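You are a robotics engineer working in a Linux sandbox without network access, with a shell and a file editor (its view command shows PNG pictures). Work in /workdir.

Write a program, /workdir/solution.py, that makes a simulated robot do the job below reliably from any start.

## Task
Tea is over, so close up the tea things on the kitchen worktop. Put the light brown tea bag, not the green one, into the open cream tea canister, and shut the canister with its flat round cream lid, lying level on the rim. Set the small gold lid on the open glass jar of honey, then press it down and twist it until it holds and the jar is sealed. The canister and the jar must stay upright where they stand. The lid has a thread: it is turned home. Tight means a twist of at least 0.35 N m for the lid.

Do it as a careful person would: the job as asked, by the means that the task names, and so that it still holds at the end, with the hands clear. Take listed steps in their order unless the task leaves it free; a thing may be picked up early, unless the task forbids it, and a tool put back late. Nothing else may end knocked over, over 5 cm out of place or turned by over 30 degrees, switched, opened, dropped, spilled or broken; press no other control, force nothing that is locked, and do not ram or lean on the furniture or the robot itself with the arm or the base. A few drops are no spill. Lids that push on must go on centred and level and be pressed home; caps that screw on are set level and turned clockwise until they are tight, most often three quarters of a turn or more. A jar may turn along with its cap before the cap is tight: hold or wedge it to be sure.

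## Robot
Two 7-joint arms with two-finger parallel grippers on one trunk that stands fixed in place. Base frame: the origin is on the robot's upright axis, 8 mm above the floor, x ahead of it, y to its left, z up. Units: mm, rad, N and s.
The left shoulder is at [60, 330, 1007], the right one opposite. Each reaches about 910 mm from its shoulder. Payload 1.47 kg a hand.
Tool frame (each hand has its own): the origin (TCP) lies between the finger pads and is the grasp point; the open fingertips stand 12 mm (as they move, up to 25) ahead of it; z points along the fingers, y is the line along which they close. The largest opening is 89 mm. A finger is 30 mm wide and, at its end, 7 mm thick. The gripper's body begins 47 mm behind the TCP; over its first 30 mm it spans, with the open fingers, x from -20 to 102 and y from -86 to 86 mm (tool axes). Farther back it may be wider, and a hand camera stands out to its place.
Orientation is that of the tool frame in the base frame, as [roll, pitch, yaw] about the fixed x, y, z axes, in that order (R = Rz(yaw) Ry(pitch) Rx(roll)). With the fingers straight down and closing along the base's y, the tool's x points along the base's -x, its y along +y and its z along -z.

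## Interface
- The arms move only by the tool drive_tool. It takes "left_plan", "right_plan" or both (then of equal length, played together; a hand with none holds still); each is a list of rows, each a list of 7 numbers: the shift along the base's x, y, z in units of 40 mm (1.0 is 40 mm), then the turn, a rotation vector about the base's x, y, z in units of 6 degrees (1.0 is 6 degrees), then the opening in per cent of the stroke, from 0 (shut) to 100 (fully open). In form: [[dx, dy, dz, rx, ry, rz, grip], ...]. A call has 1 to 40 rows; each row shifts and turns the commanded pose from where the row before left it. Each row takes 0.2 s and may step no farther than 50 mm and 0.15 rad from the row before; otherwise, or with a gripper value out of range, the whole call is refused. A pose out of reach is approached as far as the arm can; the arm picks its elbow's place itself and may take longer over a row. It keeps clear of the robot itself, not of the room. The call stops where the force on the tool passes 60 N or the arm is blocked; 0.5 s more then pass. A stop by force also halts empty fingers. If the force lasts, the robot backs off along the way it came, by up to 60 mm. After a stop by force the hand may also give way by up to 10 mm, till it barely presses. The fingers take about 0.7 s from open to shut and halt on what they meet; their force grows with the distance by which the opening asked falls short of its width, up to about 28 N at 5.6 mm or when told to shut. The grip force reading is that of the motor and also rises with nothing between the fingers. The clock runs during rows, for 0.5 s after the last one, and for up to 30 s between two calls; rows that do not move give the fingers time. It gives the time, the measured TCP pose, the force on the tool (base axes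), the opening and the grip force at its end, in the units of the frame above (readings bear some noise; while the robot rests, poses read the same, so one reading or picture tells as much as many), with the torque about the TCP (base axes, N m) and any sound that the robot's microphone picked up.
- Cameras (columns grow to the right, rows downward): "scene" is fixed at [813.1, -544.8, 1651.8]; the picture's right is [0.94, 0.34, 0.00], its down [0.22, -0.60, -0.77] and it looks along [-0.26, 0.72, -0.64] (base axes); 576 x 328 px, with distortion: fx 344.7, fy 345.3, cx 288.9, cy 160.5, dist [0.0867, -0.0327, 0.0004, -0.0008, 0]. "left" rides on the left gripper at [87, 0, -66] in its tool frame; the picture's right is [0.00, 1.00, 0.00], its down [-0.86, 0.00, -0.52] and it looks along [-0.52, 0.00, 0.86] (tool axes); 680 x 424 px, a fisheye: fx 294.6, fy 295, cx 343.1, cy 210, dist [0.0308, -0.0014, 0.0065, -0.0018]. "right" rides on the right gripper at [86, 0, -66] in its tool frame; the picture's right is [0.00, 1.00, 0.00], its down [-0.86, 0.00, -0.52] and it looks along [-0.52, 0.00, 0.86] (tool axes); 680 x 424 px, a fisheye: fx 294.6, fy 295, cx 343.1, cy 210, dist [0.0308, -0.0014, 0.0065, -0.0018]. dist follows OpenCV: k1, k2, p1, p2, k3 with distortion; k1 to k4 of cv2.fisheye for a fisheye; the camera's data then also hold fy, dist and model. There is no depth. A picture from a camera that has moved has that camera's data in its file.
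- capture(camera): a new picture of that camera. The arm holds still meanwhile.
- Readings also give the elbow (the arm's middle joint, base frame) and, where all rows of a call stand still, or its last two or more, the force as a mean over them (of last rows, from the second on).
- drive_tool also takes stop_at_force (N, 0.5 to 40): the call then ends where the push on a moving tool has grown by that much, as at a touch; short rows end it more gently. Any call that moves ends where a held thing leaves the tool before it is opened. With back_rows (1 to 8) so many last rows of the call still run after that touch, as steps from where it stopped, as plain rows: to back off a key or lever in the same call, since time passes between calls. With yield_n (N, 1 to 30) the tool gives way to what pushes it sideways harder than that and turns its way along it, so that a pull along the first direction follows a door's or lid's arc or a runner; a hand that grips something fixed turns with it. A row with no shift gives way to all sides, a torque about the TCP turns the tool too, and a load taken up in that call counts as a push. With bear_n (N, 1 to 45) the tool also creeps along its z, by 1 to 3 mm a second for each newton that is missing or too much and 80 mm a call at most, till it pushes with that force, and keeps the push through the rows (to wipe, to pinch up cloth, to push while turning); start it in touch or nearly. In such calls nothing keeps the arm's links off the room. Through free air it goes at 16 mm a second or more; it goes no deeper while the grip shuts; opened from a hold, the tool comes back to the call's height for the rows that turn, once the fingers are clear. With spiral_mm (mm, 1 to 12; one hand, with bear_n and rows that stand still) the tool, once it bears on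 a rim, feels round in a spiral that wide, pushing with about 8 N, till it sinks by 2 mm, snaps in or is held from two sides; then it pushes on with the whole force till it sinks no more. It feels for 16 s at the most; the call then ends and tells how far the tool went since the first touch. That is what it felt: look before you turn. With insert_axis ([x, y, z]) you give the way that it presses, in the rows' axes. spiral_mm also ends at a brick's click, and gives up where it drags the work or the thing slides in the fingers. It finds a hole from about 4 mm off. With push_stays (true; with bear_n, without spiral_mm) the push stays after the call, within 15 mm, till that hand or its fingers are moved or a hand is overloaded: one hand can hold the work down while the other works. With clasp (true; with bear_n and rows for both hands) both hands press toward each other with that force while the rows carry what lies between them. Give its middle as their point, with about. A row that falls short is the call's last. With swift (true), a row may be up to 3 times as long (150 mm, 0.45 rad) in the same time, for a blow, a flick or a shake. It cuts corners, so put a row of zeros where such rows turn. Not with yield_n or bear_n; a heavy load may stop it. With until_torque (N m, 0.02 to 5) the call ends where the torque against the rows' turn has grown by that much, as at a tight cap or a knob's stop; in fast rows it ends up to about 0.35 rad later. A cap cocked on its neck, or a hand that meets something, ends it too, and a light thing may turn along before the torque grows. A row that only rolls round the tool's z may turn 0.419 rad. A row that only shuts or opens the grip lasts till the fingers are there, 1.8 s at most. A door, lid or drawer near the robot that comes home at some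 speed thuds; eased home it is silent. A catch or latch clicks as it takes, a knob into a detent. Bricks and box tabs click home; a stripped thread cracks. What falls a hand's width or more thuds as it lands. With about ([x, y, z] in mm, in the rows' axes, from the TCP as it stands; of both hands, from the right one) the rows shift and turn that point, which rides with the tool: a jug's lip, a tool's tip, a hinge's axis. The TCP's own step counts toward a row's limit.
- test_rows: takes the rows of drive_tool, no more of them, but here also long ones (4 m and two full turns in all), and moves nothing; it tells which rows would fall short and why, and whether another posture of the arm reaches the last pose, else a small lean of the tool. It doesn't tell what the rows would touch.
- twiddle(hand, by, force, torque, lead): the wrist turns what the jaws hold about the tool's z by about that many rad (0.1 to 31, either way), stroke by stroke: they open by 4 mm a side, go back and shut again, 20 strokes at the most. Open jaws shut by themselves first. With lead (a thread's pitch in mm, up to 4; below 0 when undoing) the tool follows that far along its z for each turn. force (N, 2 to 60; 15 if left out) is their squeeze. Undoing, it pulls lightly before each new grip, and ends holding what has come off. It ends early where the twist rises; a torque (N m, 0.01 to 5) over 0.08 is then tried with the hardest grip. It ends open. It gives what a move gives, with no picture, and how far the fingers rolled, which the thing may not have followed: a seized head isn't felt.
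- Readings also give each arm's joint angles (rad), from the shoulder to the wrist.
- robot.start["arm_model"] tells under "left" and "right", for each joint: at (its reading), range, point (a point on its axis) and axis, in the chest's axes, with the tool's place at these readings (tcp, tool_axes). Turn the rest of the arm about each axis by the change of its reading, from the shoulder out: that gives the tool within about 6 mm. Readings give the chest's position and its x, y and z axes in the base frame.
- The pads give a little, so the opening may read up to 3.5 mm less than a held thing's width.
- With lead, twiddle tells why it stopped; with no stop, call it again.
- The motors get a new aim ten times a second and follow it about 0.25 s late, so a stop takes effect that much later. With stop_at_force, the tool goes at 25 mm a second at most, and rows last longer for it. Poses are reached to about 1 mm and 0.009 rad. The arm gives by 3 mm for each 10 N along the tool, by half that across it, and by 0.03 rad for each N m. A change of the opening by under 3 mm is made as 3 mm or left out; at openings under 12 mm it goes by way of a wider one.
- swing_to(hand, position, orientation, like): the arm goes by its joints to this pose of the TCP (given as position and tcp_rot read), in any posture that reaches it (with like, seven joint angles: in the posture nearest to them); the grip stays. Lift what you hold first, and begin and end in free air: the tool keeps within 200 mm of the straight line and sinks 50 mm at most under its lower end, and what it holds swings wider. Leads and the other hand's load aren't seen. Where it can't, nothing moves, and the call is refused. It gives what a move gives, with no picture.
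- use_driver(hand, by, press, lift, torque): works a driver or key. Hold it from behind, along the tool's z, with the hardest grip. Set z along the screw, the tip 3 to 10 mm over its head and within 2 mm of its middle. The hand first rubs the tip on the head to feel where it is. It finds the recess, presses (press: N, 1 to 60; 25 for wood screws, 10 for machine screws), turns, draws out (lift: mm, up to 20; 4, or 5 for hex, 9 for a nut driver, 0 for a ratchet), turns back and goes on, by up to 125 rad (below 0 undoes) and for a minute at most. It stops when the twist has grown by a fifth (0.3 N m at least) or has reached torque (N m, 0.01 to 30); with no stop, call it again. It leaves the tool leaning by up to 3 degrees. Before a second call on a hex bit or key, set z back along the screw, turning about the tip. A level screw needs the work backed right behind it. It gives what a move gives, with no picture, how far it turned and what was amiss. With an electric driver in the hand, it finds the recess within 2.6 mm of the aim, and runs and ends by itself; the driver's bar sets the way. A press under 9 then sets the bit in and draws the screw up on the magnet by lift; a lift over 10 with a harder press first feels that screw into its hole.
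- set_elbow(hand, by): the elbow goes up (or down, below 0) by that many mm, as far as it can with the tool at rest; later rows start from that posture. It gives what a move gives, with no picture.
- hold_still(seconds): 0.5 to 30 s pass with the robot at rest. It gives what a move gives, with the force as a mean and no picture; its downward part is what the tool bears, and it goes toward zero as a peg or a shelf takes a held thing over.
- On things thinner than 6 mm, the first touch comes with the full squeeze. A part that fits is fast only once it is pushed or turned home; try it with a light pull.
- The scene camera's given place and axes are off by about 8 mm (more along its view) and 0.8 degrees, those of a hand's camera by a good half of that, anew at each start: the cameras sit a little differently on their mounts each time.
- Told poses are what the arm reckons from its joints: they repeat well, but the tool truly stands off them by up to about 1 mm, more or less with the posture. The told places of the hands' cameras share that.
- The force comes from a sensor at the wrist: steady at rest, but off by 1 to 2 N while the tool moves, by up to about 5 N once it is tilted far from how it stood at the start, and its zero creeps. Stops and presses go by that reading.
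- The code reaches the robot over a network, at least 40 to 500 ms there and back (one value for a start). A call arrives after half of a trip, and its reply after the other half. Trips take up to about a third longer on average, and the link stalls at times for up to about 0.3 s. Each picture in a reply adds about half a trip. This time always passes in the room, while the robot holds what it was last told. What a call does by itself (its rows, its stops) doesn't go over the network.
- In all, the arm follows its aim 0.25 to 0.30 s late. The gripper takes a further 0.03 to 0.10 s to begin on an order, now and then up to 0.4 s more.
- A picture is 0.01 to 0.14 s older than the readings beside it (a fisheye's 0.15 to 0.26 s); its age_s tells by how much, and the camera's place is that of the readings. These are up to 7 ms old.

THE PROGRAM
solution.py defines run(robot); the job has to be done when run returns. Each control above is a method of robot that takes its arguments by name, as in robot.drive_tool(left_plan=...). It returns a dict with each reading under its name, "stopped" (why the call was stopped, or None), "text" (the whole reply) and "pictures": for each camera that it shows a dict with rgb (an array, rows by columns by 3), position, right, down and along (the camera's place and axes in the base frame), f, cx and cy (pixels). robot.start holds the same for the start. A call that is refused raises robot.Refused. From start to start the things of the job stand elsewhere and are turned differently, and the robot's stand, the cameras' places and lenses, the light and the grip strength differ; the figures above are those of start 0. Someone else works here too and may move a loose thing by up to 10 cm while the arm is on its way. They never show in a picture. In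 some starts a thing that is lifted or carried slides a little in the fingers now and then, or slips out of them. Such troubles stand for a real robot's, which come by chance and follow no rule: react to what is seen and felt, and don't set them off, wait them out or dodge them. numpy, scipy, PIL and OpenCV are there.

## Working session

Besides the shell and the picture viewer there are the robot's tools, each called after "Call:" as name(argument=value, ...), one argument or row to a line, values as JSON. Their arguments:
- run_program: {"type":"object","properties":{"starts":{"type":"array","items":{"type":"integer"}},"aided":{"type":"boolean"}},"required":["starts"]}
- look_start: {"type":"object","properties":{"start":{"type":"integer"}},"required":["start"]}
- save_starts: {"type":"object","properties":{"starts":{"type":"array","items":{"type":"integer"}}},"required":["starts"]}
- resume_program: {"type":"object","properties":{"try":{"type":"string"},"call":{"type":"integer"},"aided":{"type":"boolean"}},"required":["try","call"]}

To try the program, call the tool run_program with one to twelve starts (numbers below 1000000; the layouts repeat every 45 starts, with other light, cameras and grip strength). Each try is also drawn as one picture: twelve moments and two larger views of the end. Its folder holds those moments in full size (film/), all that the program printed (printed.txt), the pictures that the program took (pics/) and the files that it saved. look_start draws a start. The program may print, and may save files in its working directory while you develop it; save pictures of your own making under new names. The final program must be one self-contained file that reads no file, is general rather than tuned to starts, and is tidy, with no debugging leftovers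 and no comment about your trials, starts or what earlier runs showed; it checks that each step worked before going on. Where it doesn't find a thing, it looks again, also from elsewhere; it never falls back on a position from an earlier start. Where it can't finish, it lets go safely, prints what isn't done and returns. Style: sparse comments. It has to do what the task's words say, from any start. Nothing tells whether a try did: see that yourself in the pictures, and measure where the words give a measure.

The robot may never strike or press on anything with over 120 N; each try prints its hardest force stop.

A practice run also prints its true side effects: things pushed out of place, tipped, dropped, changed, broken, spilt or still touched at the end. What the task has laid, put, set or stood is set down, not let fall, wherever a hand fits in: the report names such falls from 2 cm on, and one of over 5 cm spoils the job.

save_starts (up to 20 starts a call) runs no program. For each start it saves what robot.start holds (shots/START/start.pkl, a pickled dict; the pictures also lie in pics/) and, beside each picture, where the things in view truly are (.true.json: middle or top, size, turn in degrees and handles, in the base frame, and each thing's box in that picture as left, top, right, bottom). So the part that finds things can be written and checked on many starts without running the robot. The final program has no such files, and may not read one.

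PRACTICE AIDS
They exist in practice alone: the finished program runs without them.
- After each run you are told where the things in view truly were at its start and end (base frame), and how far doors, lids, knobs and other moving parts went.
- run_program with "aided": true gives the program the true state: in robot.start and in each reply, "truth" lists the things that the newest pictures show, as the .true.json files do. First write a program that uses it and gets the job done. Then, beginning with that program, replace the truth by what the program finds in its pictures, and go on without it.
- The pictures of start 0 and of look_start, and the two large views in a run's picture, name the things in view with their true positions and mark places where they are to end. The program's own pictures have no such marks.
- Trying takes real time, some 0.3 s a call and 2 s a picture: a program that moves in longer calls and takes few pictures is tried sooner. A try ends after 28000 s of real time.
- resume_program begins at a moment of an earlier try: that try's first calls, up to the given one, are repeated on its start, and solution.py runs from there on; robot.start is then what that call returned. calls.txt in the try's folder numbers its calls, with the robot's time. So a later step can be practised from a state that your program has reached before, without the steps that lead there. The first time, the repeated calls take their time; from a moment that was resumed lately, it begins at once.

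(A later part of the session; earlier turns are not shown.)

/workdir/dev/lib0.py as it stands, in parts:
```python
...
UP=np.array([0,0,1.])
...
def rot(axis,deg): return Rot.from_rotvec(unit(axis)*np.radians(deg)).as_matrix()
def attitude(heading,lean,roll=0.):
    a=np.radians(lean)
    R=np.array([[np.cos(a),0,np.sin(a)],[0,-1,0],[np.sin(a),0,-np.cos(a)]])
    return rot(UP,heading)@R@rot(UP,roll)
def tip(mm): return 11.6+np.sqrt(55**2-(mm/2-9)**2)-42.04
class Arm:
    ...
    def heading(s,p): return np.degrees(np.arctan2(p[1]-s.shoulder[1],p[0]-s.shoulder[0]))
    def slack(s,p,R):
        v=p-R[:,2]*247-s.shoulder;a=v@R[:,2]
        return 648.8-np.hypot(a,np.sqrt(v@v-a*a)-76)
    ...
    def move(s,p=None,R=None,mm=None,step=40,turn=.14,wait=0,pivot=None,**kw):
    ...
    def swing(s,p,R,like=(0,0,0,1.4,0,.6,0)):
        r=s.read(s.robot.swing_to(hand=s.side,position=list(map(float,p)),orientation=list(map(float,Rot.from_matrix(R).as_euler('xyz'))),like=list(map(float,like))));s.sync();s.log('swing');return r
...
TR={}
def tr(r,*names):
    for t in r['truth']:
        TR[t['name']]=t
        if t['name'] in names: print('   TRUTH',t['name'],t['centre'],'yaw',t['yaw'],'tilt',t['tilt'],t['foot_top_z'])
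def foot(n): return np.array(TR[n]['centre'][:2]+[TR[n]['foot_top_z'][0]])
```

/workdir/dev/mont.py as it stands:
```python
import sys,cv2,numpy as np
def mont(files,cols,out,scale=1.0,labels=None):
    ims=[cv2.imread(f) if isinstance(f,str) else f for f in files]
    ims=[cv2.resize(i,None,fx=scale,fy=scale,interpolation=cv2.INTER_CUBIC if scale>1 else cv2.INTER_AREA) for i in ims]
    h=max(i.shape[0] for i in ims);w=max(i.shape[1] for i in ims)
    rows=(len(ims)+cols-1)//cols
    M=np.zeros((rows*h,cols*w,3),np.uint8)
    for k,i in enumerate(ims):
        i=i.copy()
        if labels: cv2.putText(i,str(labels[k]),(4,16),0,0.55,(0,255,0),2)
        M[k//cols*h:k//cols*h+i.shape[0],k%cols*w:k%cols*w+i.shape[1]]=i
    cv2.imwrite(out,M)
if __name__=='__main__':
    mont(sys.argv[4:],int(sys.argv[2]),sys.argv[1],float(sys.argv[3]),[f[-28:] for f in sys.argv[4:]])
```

View /tmp/m.png

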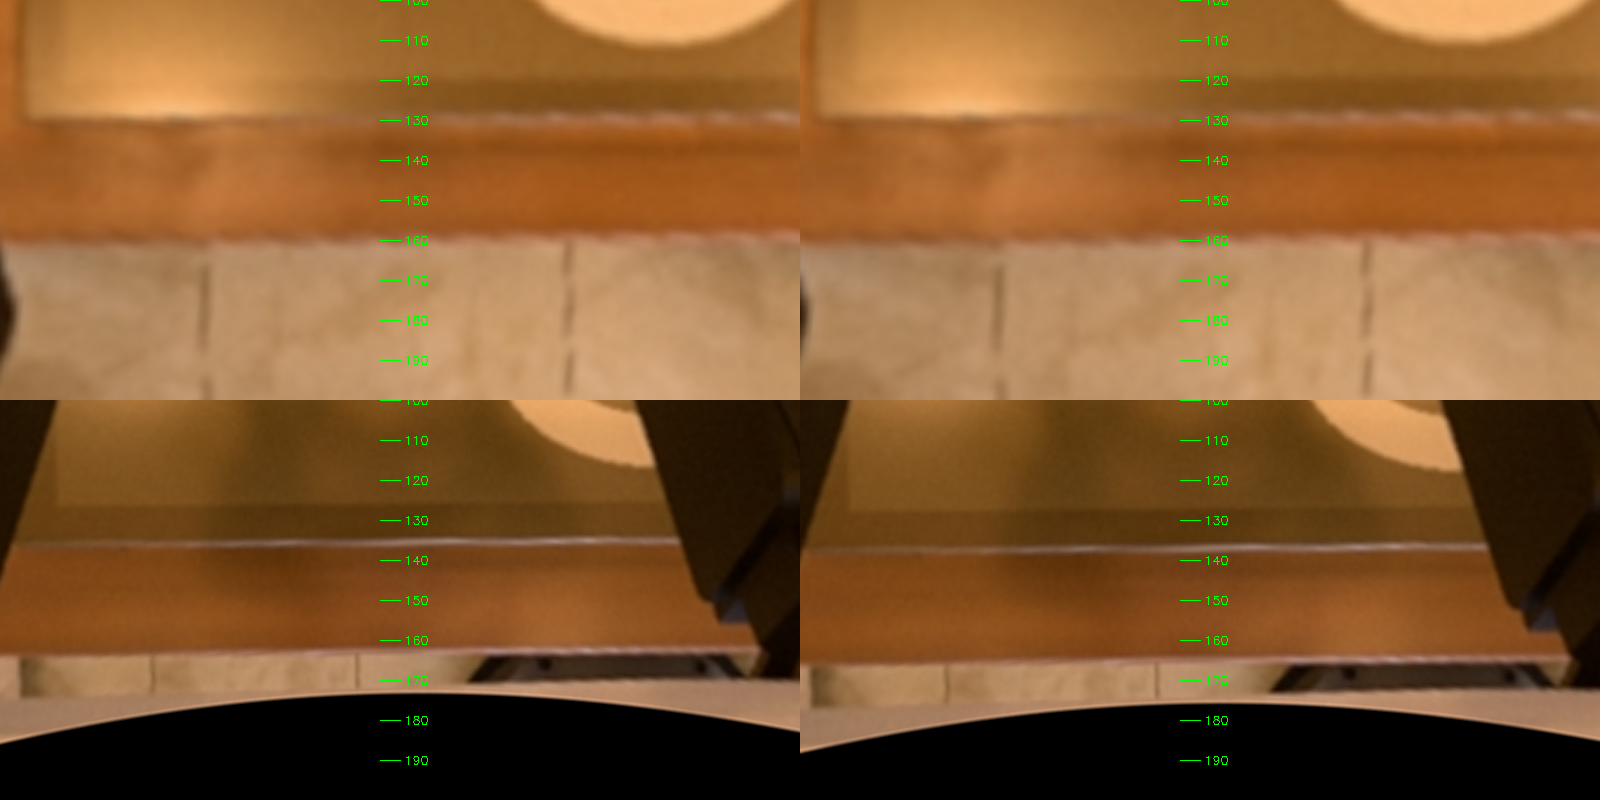

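View /workdir/runs/011_start5/film.png

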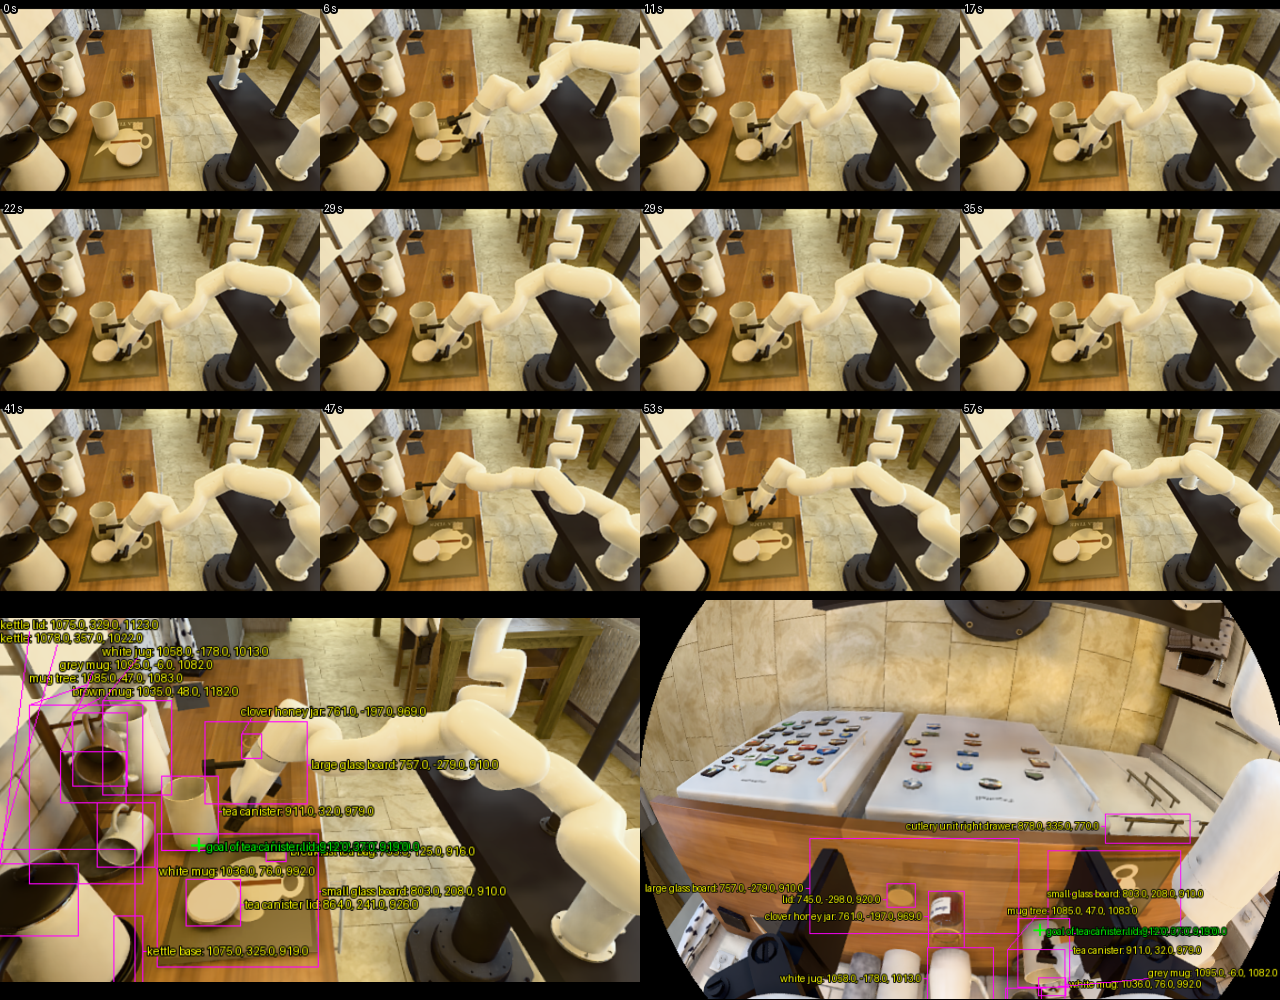

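```bash
cd /workdir; cat dev/lib0.py > solution.py; cat >> solution.py <<'EOF'
def run(robot):
    L=Arm(robot,'left');tr(robot.start);Arm.quiet=True
    r=L.swing(L.shoulder+[500,0,190],attitude(0,45))
    see=lambda *n:tr(robot.capture(camera='left'),*n)
    see()
    b=TR['small glass board'];h=b['yaw'];K=rot(UP,h);d=K[:,0];edge=np.array(b['centre'])@d-170
    def rep(tag):
        see();print(tag,'lid-edge %.0f'%(foot(N)@d-edge),'rel',K.T@(foot(N)-foot(C)),'tilt',TR[N]['tilt'],'yaw',TR[N]['yaw']-TR[C]['yaw'],'can',foot(C),'F',L.F,'op',L.opening,(L.r['stopped'] or '')[:70])
    def hook(c,lean):
        A=attitude(h,lean);return c+d*43.3+UP*22-A@[-15,0,tip(50)-10/np.cos(np.radians(lean))],A
    for k in range(3):
        c=foot(N)
        lean=next(a for a in range(15,70,5) if L.slack(*hook(c+d*15,a))>8)
        L.move(*hook(c+d*15+UP*50,lean),50)
        see()
        if np.linalg.norm(foot(N)-c)<2:break
    L.move(*hook(c+d*15,lean),step=15)
    e=c+d*(edge+24-c@d)
    L.move(*hook(e,15),step=6)
    L.move(L.cp+d*10+UP*50,step=10)
    rep('pulled')
    A=attitude(h,90,90);c=foot(N);c[2]=e[2]
    g=c+d*(edge-3-c@d)+UP*13.5-d*tip(26)
    L.move(g-d*60+UP*130,attitude(h,50,45),60)
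    L.move(g-d*60,A)
    print(L.q,L.p-L.cp)
    L.move(g,step=10,stop_at_force=5)
    L.move(mm=0,wait=3)
    rep('pinched')
    L.move(L.cp+UP*160,step=20)
    rep('lifted')
    for k in range(2):
        t=foot(C)-d*(48+3+tip(26))+UP*(135+13)
        L.move(t+UP*15,step=20);see()
    L.move(t-UP*3,step=1,stop_at_force=2)
    rep('set')
    L.move(mm=50,wait=1)
    L.move(L.cp-d*45,step=15)
    rep('free')
    L.move(L.cp+UP*80)
    def push(c):
        A=attitude(h,45);return c-d*43.3+UP*19-A@[15,0,tip(50)],A
    c=foot(C)+UP*135
    def push(c):
        A=attitude(h,45);return c-d*41.5+UP*24-A@[0,0,tip(50)],A
    L.move(*push(c-d*45+UP*50))
    L.move(*push(c-d*45))
    for x in [-12,-6,-3,0,3]:
        L.move(*push(c+d*x),step=3)
        rep('push %d'%x)
    L.move(L.cp+UP*30)
    A=attitude(h,45);t=foot(C)+UP*161-A@[-15,0,tip(50)]
    L.move(t+UP*10)
    L.move(t-UP*15,step=1,stop_at_force=4)
    rep('touch')
    for k in range(2):
        L.move(L.cp-UP*8,step=2,wait=3)
        rep('press')
    L.move(L.cp+UP*50,step=10)
    rep('end')
EOF
```

```text
(no output)
```

Call:
run_program(
  starts=[2,6,7],
  aided=true,
)

```text
start 2: the program ran to its end; ended at 80 s after 49 calls; force stops 0; side effects: tea canister lid on the floor; picture: runs/012_start2/film.png
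truly, at the start (base frame, mm): breakfast tea bag middle [670.0, 242.0, 921.0], turned 3.0 degrees; tea canister middle [799.0, 268.0, 985.0], turned 3.0 degrees; tea canister lid middle [692.0, 393.0, 931.0], turned 3.0 degrees; clover honey jar middle [697.0, 23.0, 974.0], turned -70.0 degrees
truly, at the end (base frame, mm): breakfast tea bag middle [670.0, 242.0, 921.0], turned 3.0 degrees; tea canister middle [819.0, 238.0, 985.0], turned -1.0 degrees; tea canister lid middle [502.0, 366.0, 16.0], turned -34.0 degrees; clover honey jar middle [697.0, 23.0, 974.0], turned -70.0 degrees; brown mug middle [978.0, 209.0, 1187.0], turned -67.0 degrees; white mug middle [975.0, 237.0, 997.0], turned -92.0 degrees; grey mug middle [1045.0, 164.0, 1087.0], turned 8.0 degrees; small glass board middle [725.0, 334.0, 915.0], turned 3.0 degrees; mug tree middle [1027.0, 215.0, 1088.0], turned 3.0 degrees; kettle lid middle [977.0, 493.0, 1127.0], turned to -0.0 degrees (shut 0.0, open 82.0); kettle middle [976.0, 521.0, 1026.0], turned 93.0 degrees; white jug middle [1033.0, -10.0, 1018.0], turned 83.0 degrees; kettle base middle [978.0, 489.0, 924.0], turned 93.0 degrees; coffee canister middle [1011.0, 21.0, 1445.0], turned -87.0 degrees; cutlery unit right drawer middle [781.0, 463.0, 774.0], slid to 0.0 (shut 0.0, open 417.0)
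truly, parts that move: cutlery unit right drawer slides from 0 (shut) to 417 (open) mm: 0 at the start, 0 to 0 on the way, 0 at the end; kettle lid turns from 0 (shut) to 82 (open) degrees: -0 at the start, -0 to -0 on the way, -0 at the end; cutlery unit left drawer slides from 0 (shut) to 417 (open) mm: 0 at the start, 0 to 0 on the way, 0 at the end
swing l t 3.3 [ 559.7  329.8 1197.2] err [0. 0. 0.] F [-0.4  0.1 -0.1] T [ 0.   -0.06  0.  ] op 88.8 0.1 
pulled lid-edge -51 rel [-309.87  144.42 -915.  ] tilt 0 yaw -33.0 can [819. 238. 918.] F [ 0.   0.  -0.3] op 50.0 
[ 0.76  0.53 -0.86  3.    0.01 -1.66 -1.03] [-0.36  0.9  24.9 ]
pinched lid-edge -51 rel [-309.87  144.42 -915.  ] tilt 0 yaw -33.0 can [819. 238. 918.] F [-0.53  0.02  0.07] op 0.0 
lifted lid-edge -51 rel [-309.87  144.42 -915.  ] tilt 0 yaw -33.0 can [819. 238. 918.] F [-0.3  0.4 -0.2] op 0.0 
set lid-edge -51 rel [-309.87  144.42 -915.  ] tilt 0 yaw -33.0 can [819. 238. 918.] F [-0.3  0.1  0.1] op 0.0 
free lid-edge -51 rel [-309.87  144.42 -915.  ] tilt 0 yaw -33.0 can [819. 238. 918.] F [-0.4  0.   0.1] op 50.4 
push -12 lid-edge -51 rel [-309.87  144.42 -915.  ] tilt 0 yaw -33.0 can [819. 238. 918.] F [-0.1  0.3  0.1] op 50.4 
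push -6 lid-edge -51 rel [-309.87  144.42 -915.  ] tilt 0 yaw -33.0 can [819. 238. 918.] F [-0.2  0.1 -0.1] op 50.4 
push -3 lid-edge -51 rel [-309.87  144.42 -915.  ] tilt 0 yaw -33.0 can [819. 238. 918.] F [-0.5  0.1 -0.2] op 50.4 
push 0 lid-edge -51 rel [-309.87  144.42 -915.  ] tilt 0 yaw -33.0 can [819. 238. 918.] F [-0.6  0.  -0.2] op 50.4 
push 3 lid-edge -51 rel [-309.87  144.42 -915.  ] tilt 0 yaw -33.0 can [819. 238. 918.] F [-0.1  0.2  0.1] op 50.4 
touch lid-edge -51 rel [-309.87  144.42 -915.  ] tilt 0 yaw -33.0 can [819. 238. 918.] F [-0.1  0.2  0. ] op 50.4 
press lid-edge -51 rel [-309.87  144.42 -915.  ] tilt 0 yaw -33.0 can [819. 238. 918.] F [-0.26  0.16 -0.14] op 50.4 
press lid-edge -51 rel [-309.87  144.42 -915.  ] tilt 0 yaw -33.0 can [819. 238. 918.] F [-0.21  0.34 -0.06] op 50.4 
end lid-edge -51 rel [-309.87  144.42 -915.  ] tilt 0 yaw -33.0 can [819. 238. 918.] F [-0.3  0.4 -0.4] op 50.4

start 6: the program ran to its end; ended at 72 s after 49 calls; force stops 0; side effects: none; picture: runs/012_start6/film.png
truly, at the start (base frame, mm): breakfast tea bag middle [644.0, 131.0, 928.0], turned 4.0 degrees; tea canister middle [772.0, 160.0, 992.0], turned 4.0 degrees; tea canister lid middle [663.0, 283.0, 937.0], turned 4.0 degrees; clover honey jar middle [660.0, -177.0, 981.0], turned -32.0 degrees
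truly, at the end (base frame, mm): breakfast tea bag middle [644.0, 131.0, 928.0], turned 4.0 degrees; tea canister middle [794.0, 161.0, 992.0], turned 4.0 degrees; tea canister lid middle [785.0, 160.0, 1070.0], turned -3.0 degrees; clover honey jar middle [660.0, -177.0, 981.0], turned -32.0 degrees; brown mug middle [953.0, 105.0, 1194.0], turned -66.0 degrees; white mug middle [949.0, 133.0, 1004.0], turned -91.0 degrees; small glass board middle [698.0, 225.0, 922.0], turned 4.0 degrees; grey mug middle [1021.0, 62.0, 1094.0], turned 9.0 degrees; mug tree middle [1002.0, 112.0, 1094.0], turned 4.0 degrees; kettle lid middle [946.0, 389.0, 1134.0], turned to -0.0 degrees (shut 0.0, open 82.0); kettle middle [944.0, 417.0, 1033.0], turned 94.0 degrees; kettle base middle [947.0, 385.0, 931.0], turned 94.0 degrees; white jug middle [1013.0, -113.0, 1024.0], turned 84.0 degrees; cutlery unit right drawer middle [748.0, 389.0, 781.0], slid to 0.0 (shut 0.0, open 417.0)
truly, parts that move: kettle lid turns from 0 (shut) to 82 (open) degrees: -0 at the start, -0 to -0 on the way, -0 at the end; cutlery unit right drawer slides from 0 (shut) to 417 (open) mm: 0 at the start, 0 to 0 on the way, 0 at the end
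swing l t 3.1 [ 559.8  330.2 1197.4] err [0. 0. 0.] F [ 0.1 -0.7  1.6] T [0.07 0.19 0.05] op 88.8 0.0 
pulled lid-edge 14 rel [-226.16   62.93  -10.  ] tilt 9 yaw -1.0 can [773. 160. 924.] F [ 0.3 -0.1  0.5] op 50.0 
[-0.1  -0.3   0.9   2.96 -2.21  1.16  1.43] [ 1.19 -0.32 -0.1 ]
pinched lid-edge 18 rel [-222.17   62.65    0.  ] tilt 0 yaw -1.0 can [773. 160. 924.] F [-1.2  -1.31  2.71] op 26.0 
lifted lid-edge 18 rel [-222.17   62.65  159.  ] tilt 0 yaw -1.0 can [773. 160. 924.] F [-1.  -1.5  1.8] op 26.0 
set lid-edge 209 rel [-31.06   0.17 135.  ] tilt 0 yaw -1.0 can [773. 160. 924.] F [-0.7 -1.4  3.4] op 26.0 stopped in row 17 (left hand): the force on the tool changed by as muc
free lid-edge 209 rel [-31.06   0.17 135.  ] tilt 0 yaw -1.0 can [773. 160. 924.] F [-0.9 -1.5  2.2] op 50.0 
push -12 lid-edge 229 rel [-27.     0.89 135.  ] tilt 0 yaw -1.0 can [789. 160. 924.] F [-0.2 -0.4  2.5] op 50.0 
push -6 lid-edge 234 rel [-24.08  -0.32 135.  ] tilt 0 yaw -1.0 can [791. 161. 924.] F [ 0.  -0.7  2.3] op 50.0 
push -3 lid-edge 237 rel [-22.02   0.54 135.  ] tilt 0 yaw -1.0 can [792. 161. 924.] F [ 0.1 -0.5  2.1] op 50.0 
push 0 lid-edge 240 rel [-20.02   0.4  135.  ] tilt 0 yaw -2.0 can [793. 161. 924.] F [-0.3 -0.8  3. ] op 50.0 
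push 3 lid-edge 243 rel [-18.03   0.26 135.  ] tilt 0 yaw -2.0 can [794. 161. 924.] F [ 0.  -0.6  1.6] op 50.0 
touch lid-edge 252 rel [-10.05  -0.3  114.  ] tilt 21 yaw -7.0 can [795. 161. 924.] F [ 0.4 -0.7  2.8] op 50.0 stopped in row 20 (left hand): the force on the tool changed by as muc
press lid-edge 252 rel [-10.05  -0.3  114.  ] tilt 21 yaw -7.0 can [795. 161. 924.] F [ 0.3  -0.15  9.76] op 50.0 
press lid-edge 252 rel [-10.05  -0.3  114.  ] tilt 21 yaw -7.0 can [795. 161. 924.] F [ 0.    0.5  16.64] op 50.4 
end lid-edge 252 rel [ -9.05  -0.37 114.  ] tilt 21 yaw -7.0 can [794. 161. 924.] F [ 0.  -0.5  1.8] op 50.0

start 7: the program ran to its end; ended at 69 s after 47 calls; force stops 0; side effects: none; picture: runs/012_start7/film.png
truly, at the start (base frame, mm): breakfast tea bag middle [676.0, 275.0, 925.0], turned 4.0 degrees; tea canister middle [804.0, 304.0, 989.0], turned 4.0 degrees; tea canister lid middle [695.0, 427.0, 934.0], turned 4.0 degrees; clover honey jar middle [677.0, 48.0, 978.0], turned -59.0 degrees
truly, at the end (base frame, mm): breakfast tea bag middle [676.0, 275.0, 925.0], turned 4.0 degrees; tea canister middle [821.0, 306.0, 989.0], turned 4.0 degrees; tea canister lid middle [818.0, 305.0, 1066.0], turned 7.0 degrees; clover honey jar middle [677.0, 48.0, 978.0], turned -59.0 degrees; small glass board middle [729.0, 369.0, 919.0], turned 4.0 degrees; brown mug middle [984.0, 249.0, 1191.0], turned -66.0 degrees; white mug middle [981.0, 277.0, 1001.0], turned -91.0 degrees; mug tree middle [1034.0, 256.0, 1091.0], turned 4.0 degrees; grey mug middle [1052.0, 205.0, 1091.0], turned 9.0 degrees; kettle lid middle [978.0, 532.0, 1131.0], turned to -0.0 degrees (shut 0.0, open 82.0); kettle middle [976.0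, 560.0, 1030.0], turned 94.0 degrees; cutlery unit right drawer middle [784.0, 477.0, 778.0], slid to 0.0 (shut 0.0, open 417.0); kettle base middle [979.0, 529.0, 928.0], turned 94.0 degrees; white jug middle [1044.0, 31.0, 1021.0], turned 84.0 degrees
truly, parts that move: cutlery unit right drawer slides from 0 (shut) to 417 (open) mm: 0 at the start, 0 to 0 on the way, 0 at the end; kettle lid turns from 0 (shut) to 82 (open) degrees: -0 at the start, -0 to -0 on the way, -0 at the end; cutlery unit left drawer slides from 0 (shut) to 417 (open) mm: 0 at the start, 0 to 0 on the way, 0 at the end
swing l t 3.2 [ 559.8  330.5 1197. ] err [0. 0. 0.] F [-0.1  0.1 -0.1] T [-0.03  0.03  0.02] op 88.9 0.1 
pulled lid-edge 23 rel [-217.43  130.48   -9.  ] tilt 9 yaw 0.0 can [804. 304. 921.] F [-0.2  0.1  0.1] op 50.0 
[-1.31  1.    0.9   2.92 -0.48 -1.64 -2.45] [ 2.1  -0.61  0.  ]
pinched lid-edge 25 rel [-215.43  130.35    0.  ] tilt 0 yaw 0.0 can [804. 304. 921.] F [-0.17 -0.07  0.21] op 25.9 
lifted lid-edge 25 rel [-215.43  130.35  160.  ] tilt 0 yaw 0.0 can [804. 304. 921.] F [-0.1 -0.4 -1.3] op 25.9 
set lid-edge 217 rel [-23.01   0.61 135.  ] tilt 0 yaw 0.0 can [804. 304. 921.] F [0.2 0.1 0.8] op 25.9 stopped in row 17 (left hand): the force on the tool changed by as muc
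free lid-edge 217 rel [-23.01   0.61 135.  ] tilt 0 yaw 0.0 can [804. 304. 921.] F [-0.2  0.2 -0.1] op 50.4 
push -12 lid-edge 229 rel [-10.97   0.77 134.  ] tilt 1 yaw 0.0 can [804. 304. 921.] F [ 0.  -0.8  0.2] op 50.4 
push -6 lid-edge 237 rel [ -7.05  -0.51 122.  ] tilt 13 yaw -1.0 can [808. 305. 921.] F [-0.6 -0.2  0.4] op 50.4 
push -3 lid-edge 240 rel [ -6.98   0.49 122.  ] tilt 13 yaw -1.0 can [811. 305. 921.] F [-0.7  0.2  0.6] op 50.4 
push 0 lid-edge 244 rel [ -6.06  -0.58 122.  ] tilt 13 yaw 0.0 can [814. 306. 921.] F [-0.3 -0.1 -0.1] op 50.4 
push 3 lid-edge 246 rel [ -7.05  -0.51 122.  ] tilt 13 yaw 0.0 can [817. 306. 921.] F [ 0.  -0.2  0. ] op 50.4 
touch lid-edge 254 rel [ -3.06  -0.79 125.  ] tilt 6 yaw 3.0 can [821. 306. 921.] F [-0.2  0.1 -0.2] op 50.4 
press lid-edge 254 rel [ -3.06  -0.79 125.  ] tilt 6 yaw 3.0 can [821. 306. 921.] F [-0.06  0.01  0.03] op 50.4 
press lid-edge 254 rel [ -3.06  -0.79 125.  ] tilt 6 yaw 3.0 can [821. 306. 921.] F [-0.22  0.1   0.04] op 50.4 
end lid-edge 254 rel [ -3.06  -0.79 125.  ] tilt 6 yaw 3.0 can [821. 306. 921.] F [-0.3  0.2 -0.1] op 50.4
```

```bash
cd /workdir; cat dev/lib0.py > solution.py; cat >> solution.py <<'EOF'
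def run(robot):
    L=Arm(robot,'left');R=Arm(robot,'right');tr(robot.start);Arm.quiet=True
    h=R.heading(foot(J))
    R.swing(R.shoulder+rot(UP,h)@[500,0,190],attitude(h,45))
    A=attitude(h,30)
    for k in range(2):
        R.move(foot(J)+UP*160,A,89);tr(robot.capture(camera='right'))
    R.move(foot(J)+UP*92,step=10)
    R.move(mm=0,wait=3)
    z=R.p[2];o=[]
    for k in range(5):
        R.move(R.cp-UP*4,step=2,wait=3);o.append((round(R.p[2]-z,1),round(R.F[2],1)))
    print('jar',R.opening,R.r['right_gripper_force'],np.array(o).T)
    R.move(R.p);R.move(mm=89);R.move(R.cp+UP*100);R.move(R.shoulder+[450,0,190],attitude(0,45))
    r=L.swing(L.shoulder+[500,0,190],attitude(0,45))
    see=lambda *n:tr(robot.capture(camera='left'),*n)
    see()
    def pose(c,h,back=0,up=0):
        A=attitude(h,lean);d=rot(UP,h)[:,0]
        return c-d*(22.8+back)+UP*(hh+up)-A@[x,0,12],A
    for n,(lean,hh,x) in enumerate([(0,5,15),(8,13,15),(20,17,15),(50,23,13),(70,22,5)]):
        for k in range(3):
            c=foot(N);y=TR[N]['yaw'];h=y+15*round((L.heading(c)+8-y)/15)
            L.move(*pose(c,h,12,45),89)
            L.move(*pose(c,h,12,0),89,step=15)
            if n: break
            see()
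            if np.linalg.norm(foot(N)-c)<2:break
            L.move(L.cp+UP*45)
        L.move(*pose(c,h,-3,0),step=4)
        see();c2=foot(N)
        L.move(mm=84,wait=4)
        see()
        print('lean',lean,'op',L.opening,L.r['left_gripper_force'],'moved',c2-c,foot(N)-c2,TR[N]['yaw']-y,L.p-L.cp,L.F[2])
        L.move(mm=89)
EOF
```

```text
(no output)
```

Call:
run_program(
  starts=[2,4,7],
  aided=true,
)

```text
start 2: the program ran to its end; ended at 75 s after 54 calls; force stops 0; side effects: glass saver1 is still touched; picture: runs/013_start2/film.png
truly, at the start (base frame, mm): breakfast tea bag middle [670.0, 242.0, 921.0], turned 3.0 degrees; tea canister middle [799.0, 268.0, 985.0], turned 3.0 degrees; tea canister lid middle [692.0, 393.0, 931.0], turned 3.0 degrees; clover honey jar middle [697.0, 23.0, 974.0], turned -70.0 degrees
truly, at the end (base frame, mm): breakfast tea bag middle [681.0, 243.0, 921.0], turned 1.0 degrees; tea canister middle [810.0, 267.0, 985.0], turned 1.0 degrees; tea canister lid middle [744.0, 399.0, 930.0], turned -7.0 degrees; clover honey jar middle [697.0, 26.0, 974.0], turned -70.0 degrees; small glass board middle [738.0, 335.0, 915.0], turned 1.0 degrees; cutlery unit right drawer middle [781.0, 463.0, 774.0], slid to 0.0 (shut 0.0, open 417.0); kettle base middle [978.0, 489.0, 924.0], turned 93.0 degrees; kettle middle [976.0, 521.0, 1026.0], turned 93.0 degrees; white mug middle [975.0, 237.0, 997.0], turned -92.0 degrees; kettle lid middle [977.0, 493.0, 1127.0], turned to -0.0 degrees (shut 0.0, open 82.0); mug tree middle [1027.0, 215.0, 1088.0], turned 3.0 degrees; lid middle [741.0, -175.0, 925.0], turned 3.0 degrees; cutlery unit left drawer middle [767.0, 757.0, 774.0], slid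 to 0.0 (shut 0.0, open 417.0); large glass board middle [750.0, -155.0, 915.0], turned 3.0 degrees; brown mug middle [978.0, 209.0, 1187.0], turned -67.0 degrees; vineyard magnet middle [551.0, 126.0, 640.0], turned -87.0 degrees
truly, parts that move: cutlery unit right drawer slides from 0 (shut) to 417 (open) mm: 0 at the start, 0 to 0 on the way, 0 at the end; kettle lid turns from 0 (shut) to 82 (open) degrees: -0 at the start, -0 to -0 on the way, -0 at the end; cutlery unit left drawer slides from 0 (shut) to 417 (open) mm: 0 at the start, 0 to 0 on the way, 0 at the end
swing r t 2.9 [ 497.2  -88.2 1196.5] err [0. 0. 0.] F [0.  0.1 0. ] T [-0.04  0.01  0.01] op 88.8 0.1 
jar 66.8 26.0 [[ 0.2  0.2  0.2  0.1 -0.1]
 [ 4.5  8.2 12.3 16.4 19.8]]
swing l t 32.9 [ 559.7  330.1 1197.1] err [0. 0. 0.] F [-0.3 -0.1  0. ] T [ 0.03 -0.03  0.01] op 88.8 0.1 
lean 0 op 83.6 0.2 moved [2. 0. 0.] [8. 2. 0.] -2.0 [ 0.2   0.25 -0.4 ] 0.14
lean 8 op 84.4 0.1 moved [2. 0. 0.] [9. 2. 0.] -2.0 [ 0.32 -0.39 -0.1 ] -0.09
lean 20 op 84.4 0.1 moved [2. 0. 0.] [10.  2.  0.] -4.0 [ 0.07  0.09 -0.45] 0.11
lean 50 op 84.8 1.7 moved [0. 0. 0.] [4. 0. 0.] -1.0 [-0.42 -0.11  0.85] 1.55
lean 70 op 83.6 0.1 moved [14.  0. -1.] [1. 0. 0.] -1.0 [0.08 0.53 0.89] 1.8

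start 4: the program ran to its end; ended at 78 s after 54 calls; force stops 0; side effects: none; picture: runs/013_start4/film.png
truly, at the start (base frame, mm): breakfast tea bag middle [638.0, 115.0, 909.0], turned -2.0 degrees; tea canister middle [768.0, 131.0, 973.0], turned -2.0 degrees; tea canister lid middle [673.0, 264.0, 919.0], turned -2.0 degrees; clover honey jar middle [735.0, -198.0, 962.0], turned -52.0 degrees
truly, at the end (base frame, mm): breakfast tea bag middle [638.0, 115.0, 909.0], turned -2.0 degrees; tea canister middle [768.0, 131.0, 973.0], turned -2.0 degrees; tea canister lid middle [685.0, 265.0, 919.0], turned -1.0 degrees; clover honey jar middle [737.0, -196.0, 962.0], turned -52.0 degrees; small glass board middle [701.0, 203.0, 903.0], turned -2.0 degrees; cutlery unit right drawer middle [806.0, 392.0, 763.0], slid to 0.0 (shut 0.0, open 417.0); kettle base middle [965.0, 336.0, 912.0], turned 88.0 degrees; lid middle [673.0, -306.0, 913.0], turned -2.0 degrees; kettle middle [967.0, 367.0, 1015.0], turned 88.0 degrees; large glass board middle [684.0, -287.0, 903.0], turned -2.0 degrees; white mug middle [942.0, 85.0, 985.0], turned -97.0 degrees; vineyard magnet middle [548.0, 75.0, 628.0], turned -92.0 degrees; kettle lid middle [965.0, 339.0, 1115.0], turned to -0.0 degrees (shut 0.0, open 82.0); desert magnet middle [543.0, -54.0, 701.0], turned -92.0 degrees; mug tree middle [992.0, 59.0, 1076.0], turned -2.0 degrees; brown mug middle [942.0, 57.0, 1175.0], turned -72.0 degrees
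truly, parts that move: kettle lid turns from 0 (shut) to 82 (open) degrees: -0 at the start, -0 to -0 on the way, -0 at the end; cutlery unit right drawer slides from 0 (shut) to 417 (open) mm: 0 at the start, 0 to 0 on the way, 0 at the end
swing r t 3.2 [ 551.  -234.  1197.3] err [0. 0. 0.] F [ 0.1 -0.5  0.4] T [0.03 0.06 0.07] op 88.8 0.0 
jar 67.5 28.3 [[ 0.  -0.1 -0.2 -0.3 -0.3]
 [ 5.   9.1 13.3 17.7 21.4]]
swing l t 30.5 [ 560.   330.4 1197.2] err [0. 0. 0.] F [-0.1  1.  -0.1] T [-0.1   0.   -0.11] op 88.8 0.0 
lean 0 op 88.3 16.4 moved [2. 1. 0.] [ 0. -1.  0.] 1.0 [-0.02  0.39  0.2 ] 0.38
lean 8 op 88.8 15.9 moved [1. 0. 0.] [0. 0. 0.] -1.0 [-0.78  0.27  0.4 ] 0.51
lean 20 op 88.3 16.7 moved [1. 1. 0.] [0. 0. 0.] 1.0 [-0.32  0.37  0.65] 0.94
lean 50 op 84.5 0.0 moved [0. 0. 0.] [6. 0. 0.] 0.0 [0. 0. 0.] 1.02
lean 70 op 87.5 14.3 moved [1. 0. 0.] [1. 0. 0.] 0.0 [-0.12 -0.27 -0.01] -0.01

start 7: the program ran to its end; ended at 68 s after 54 calls; force stops 0; side effects: none; picture: runs/013_start7/film.png
truly, at the start (base frame, mm): breakfast tea bag middle [676.0, 275.0, 925.0], turned 4.0 degrees; tea canister middle [804.0, 304.0, 989.0], turned 4.0 degrees; tea canister lid middle [695.0, 427.0, 934.0], turned 4.0 degrees; clover honey jar middle [677.0, 48.0, 978.0], turned -59.0 degrees
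truly, at the end (base frame, mm): breakfast tea bag middle [676.0, 275.0, 925.0], turned 4.0 degrees; tea canister middle [804.0, 304.0, 989.0], turned 4.0 degrees; tea canister lid middle [745.0, 448.0, 934.0], turned -4.0 degrees; clover honey jar middle [678.0, 50.0, 978.0], turned -59.0 degrees; small glass board middle [729.0, 369.0, 919.0], turned 4.0 degrees; cutlery unit right drawer middle [784.0, 477.0, 778.0], slid to 0.0 (shut 0.0, open 417.0); kettle base middle [979.0, 529.0, 928.0], turned 94.0 degrees; kettle middle [976.0, 560.0, 1030.0], turned 94.0 degrees; white mug middle [981.0, 277.0, 1001.0], turned -91.0 degrees; kettle lid middle [978.0, 532.0, 1131.0], turned to -0.0 degrees (shut 0.0, open 82.0); cutlery unit left drawer middle [764.0, 771.0, 778.0], slid to 0.0 (shut 0.0, open 417.0); mug tree middle [1034.0, 256.0, 1091.0], turned 4.0 degrees; mint tea bag middle [666.0, 837.0, 920.0], turned 24.0 degrees; lid middle [755.0, -140.0, 929.0], turned 4.0 degrees; brown mug middle [984.0, 249.0, 1191.0], turned -66.0 degrees; biscuits canister middle [951.0, 777.0, 996.0], turned -66.0 degrees
truly, parts that move: cutlery unit right drawer slides from 0 (shut) to 417 (open) mm: 0 at the start, 0 to 0 on the way, 0 at the end; kettle lid turns from 0 (shut) to 82 (open) degrees: -0 at the start, -0 to -0 on the way, -0 at the end; cutlery unit left drawer slides from 0 (shut) to 417 (open) mm: 0 at the start, 0 to 0 on the way, 0 at the end
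swing r t 2.9 [ 486.5  -69.1 1197.4] err [0. 0. 0.] F [-0.1  0.1 -0.2] T [-0.02 -0.02 -0.03] op 88.9 0.0 
jar 67.5 27.9 [[ 0.   0.  -0.2 -0.2 -1.4]
 [ 4.7  8.2 11.8 15.9 18.5]]
swing l t 29.2 [ 560.1  329.8 1197.3] err [0. 0. 0.] F [-0.1 -0.2 -0.2] T [0.   0.   0.05] op 88.9 0.1 
lean 0 op 84.3 0.1 moved [1. 1. 0.] [8. 3. 0.] -1.0 [-0.7   0.53 -0.2 ] 0.29
lean 8 op 84.0 0.1 moved [1. 1. 0.] [6. 2. 0.] -3.0 [-0.35  0.62 -0.3 ] 0.06
lean 20 op 83.6 0.1 moved [1. 1. 0.] [9. 3. 0.] 0.0 [-0.3   0.54 -0.75] 0.34
lean 50 op 84.3 0.3 moved [1. 1. 0.] [11.  4.  0.] -1.0 [-1.22  1.07 -0.05] 1.42
lean 70 op 83.6 0.1 moved [0. 0. 0.] [12.  5.  0.] -3.0 [-1.19  0.73  1.49] 4.37
```

View /workdir/runs/012_start2/film.png

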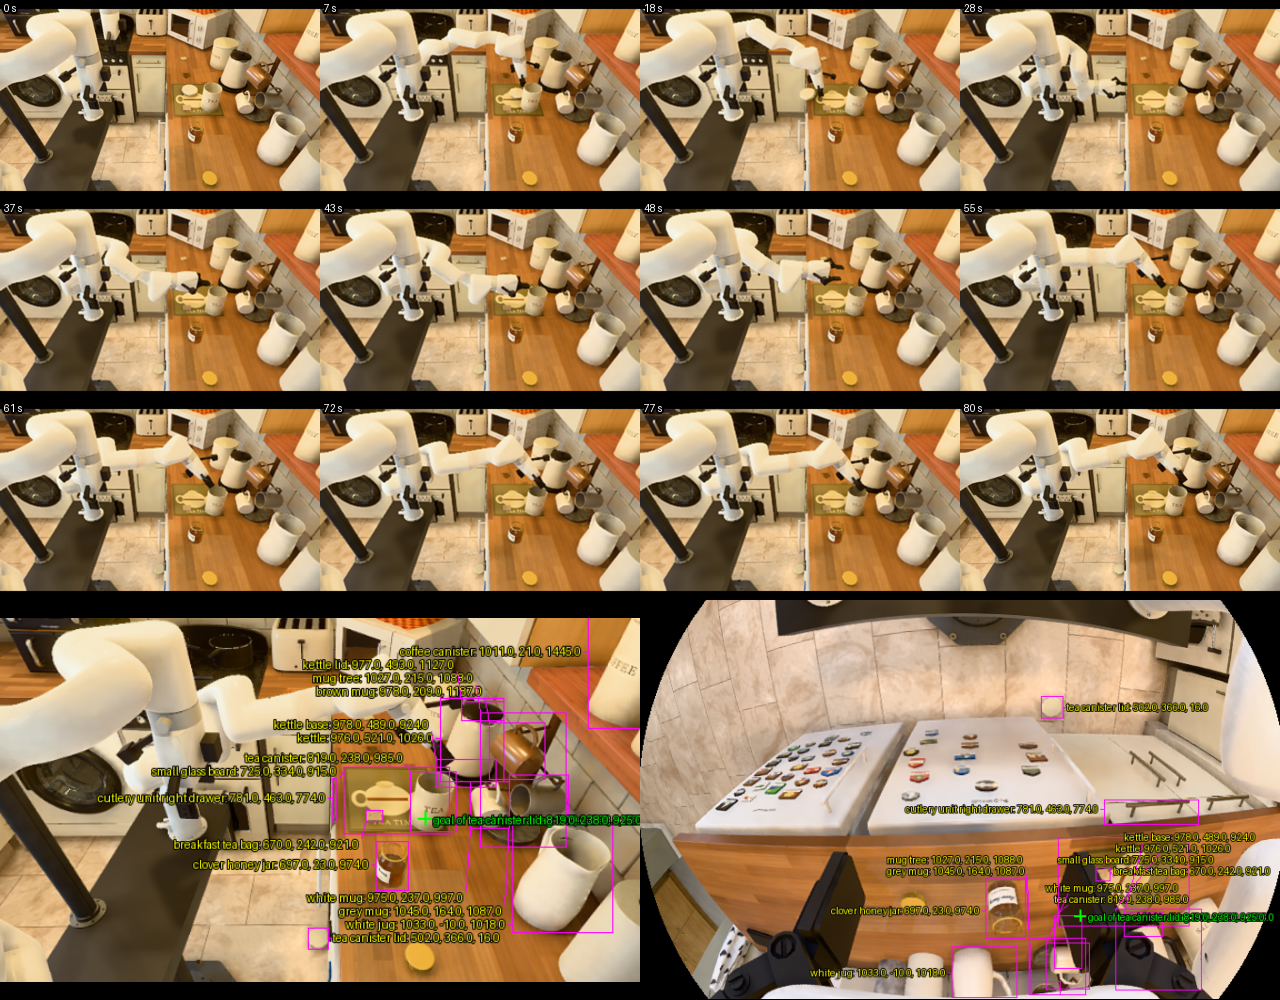

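```bash
cd /workdir; ls runs/012_start6/pics/*.png | tr '\n' ' '; f=($(ls runs/012_start6/pics/*_left.png)); python3 dev/mont.py /tmp/m.png 3 0.85 ${f[2]} ${f[3]} ${f[4]} ${f[5]} ${f[6]} ${f[8]} ${f[9]} ${f[14]} ${f[-1]}
```

```text
runs/012_start6/pics/000_left.png runs/012_start6/pics/000_right.png runs/012_start6/pics/000_scene.png runs/012_start6/pics/002_left.png runs/012_start6/pics/005_left.png runs/012_start6/pics/007_left.png runs/012_start6/pics/012_left.png runs/012_start6/pics/018_left.png runs/012_start6/pics/021_left.png runs/012_start6/pics/024_left.png runs/012_start6/pics/026_left.png runs/012_start6/pics/029_left.png runs/012_start6/pics/032_left.png runs/012_start6/pics/039_left.png runs/012_start6/pics/041_left.png runs/012_start6/pics/044_left.png runs/012_start6/pics/046_left.png runs/012_start6/pics/048_left.png runs/012_start6/pics/053_left.png runs/012_start6/pics/056_left.png runs/012_start6/pics/058_left.png runs/012_start6/pics/060_left.png 
```

View /tmp/m.png

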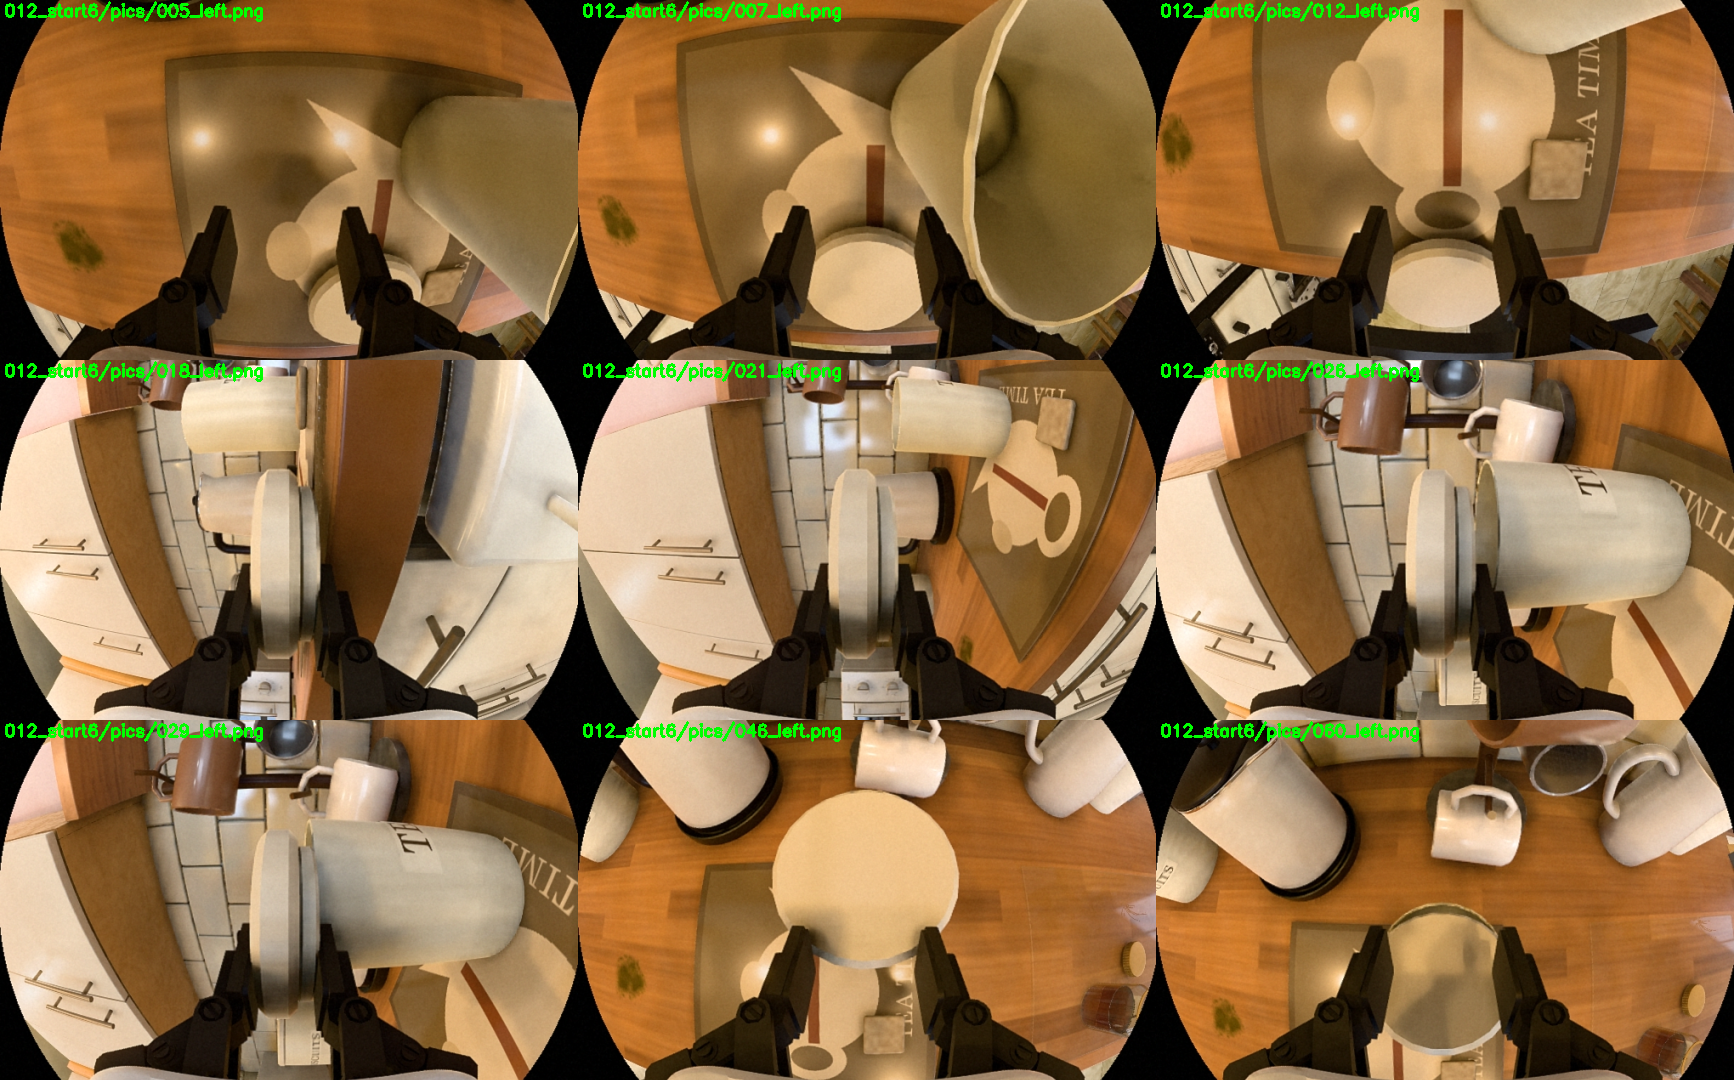

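```bash
cd /workdir; cat > /tmp/t.py <<'EOF'
import sys;sys.path.insert(0,'dev')
from cam import *
a=cv2.imread('runs/012_start6/pics/026_left.png')[110:370,270:400]
b=cv2.imread('runs/012_start7/pics/019_left.png')
import glob
fs=sorted(glob.glob('runs/012_start7/pics/*_left.png'));print(fs)
b=cv2.imread(fs[7])[110:370,270:400]
c=cv2.imread(fs[-1])[180:440,260:420]
S=4
ims=[cv2.resize(x,None,fx=S,fy=S,interpolation=cv2.INTER_CUBIC)[:960] for x in (a,b,c)]
cv2.imwrite('/tmp/m.png',np.hstack(ims))
EOF
python3 /tmp/t.py >/dev/null
```

```text
(no output)
```

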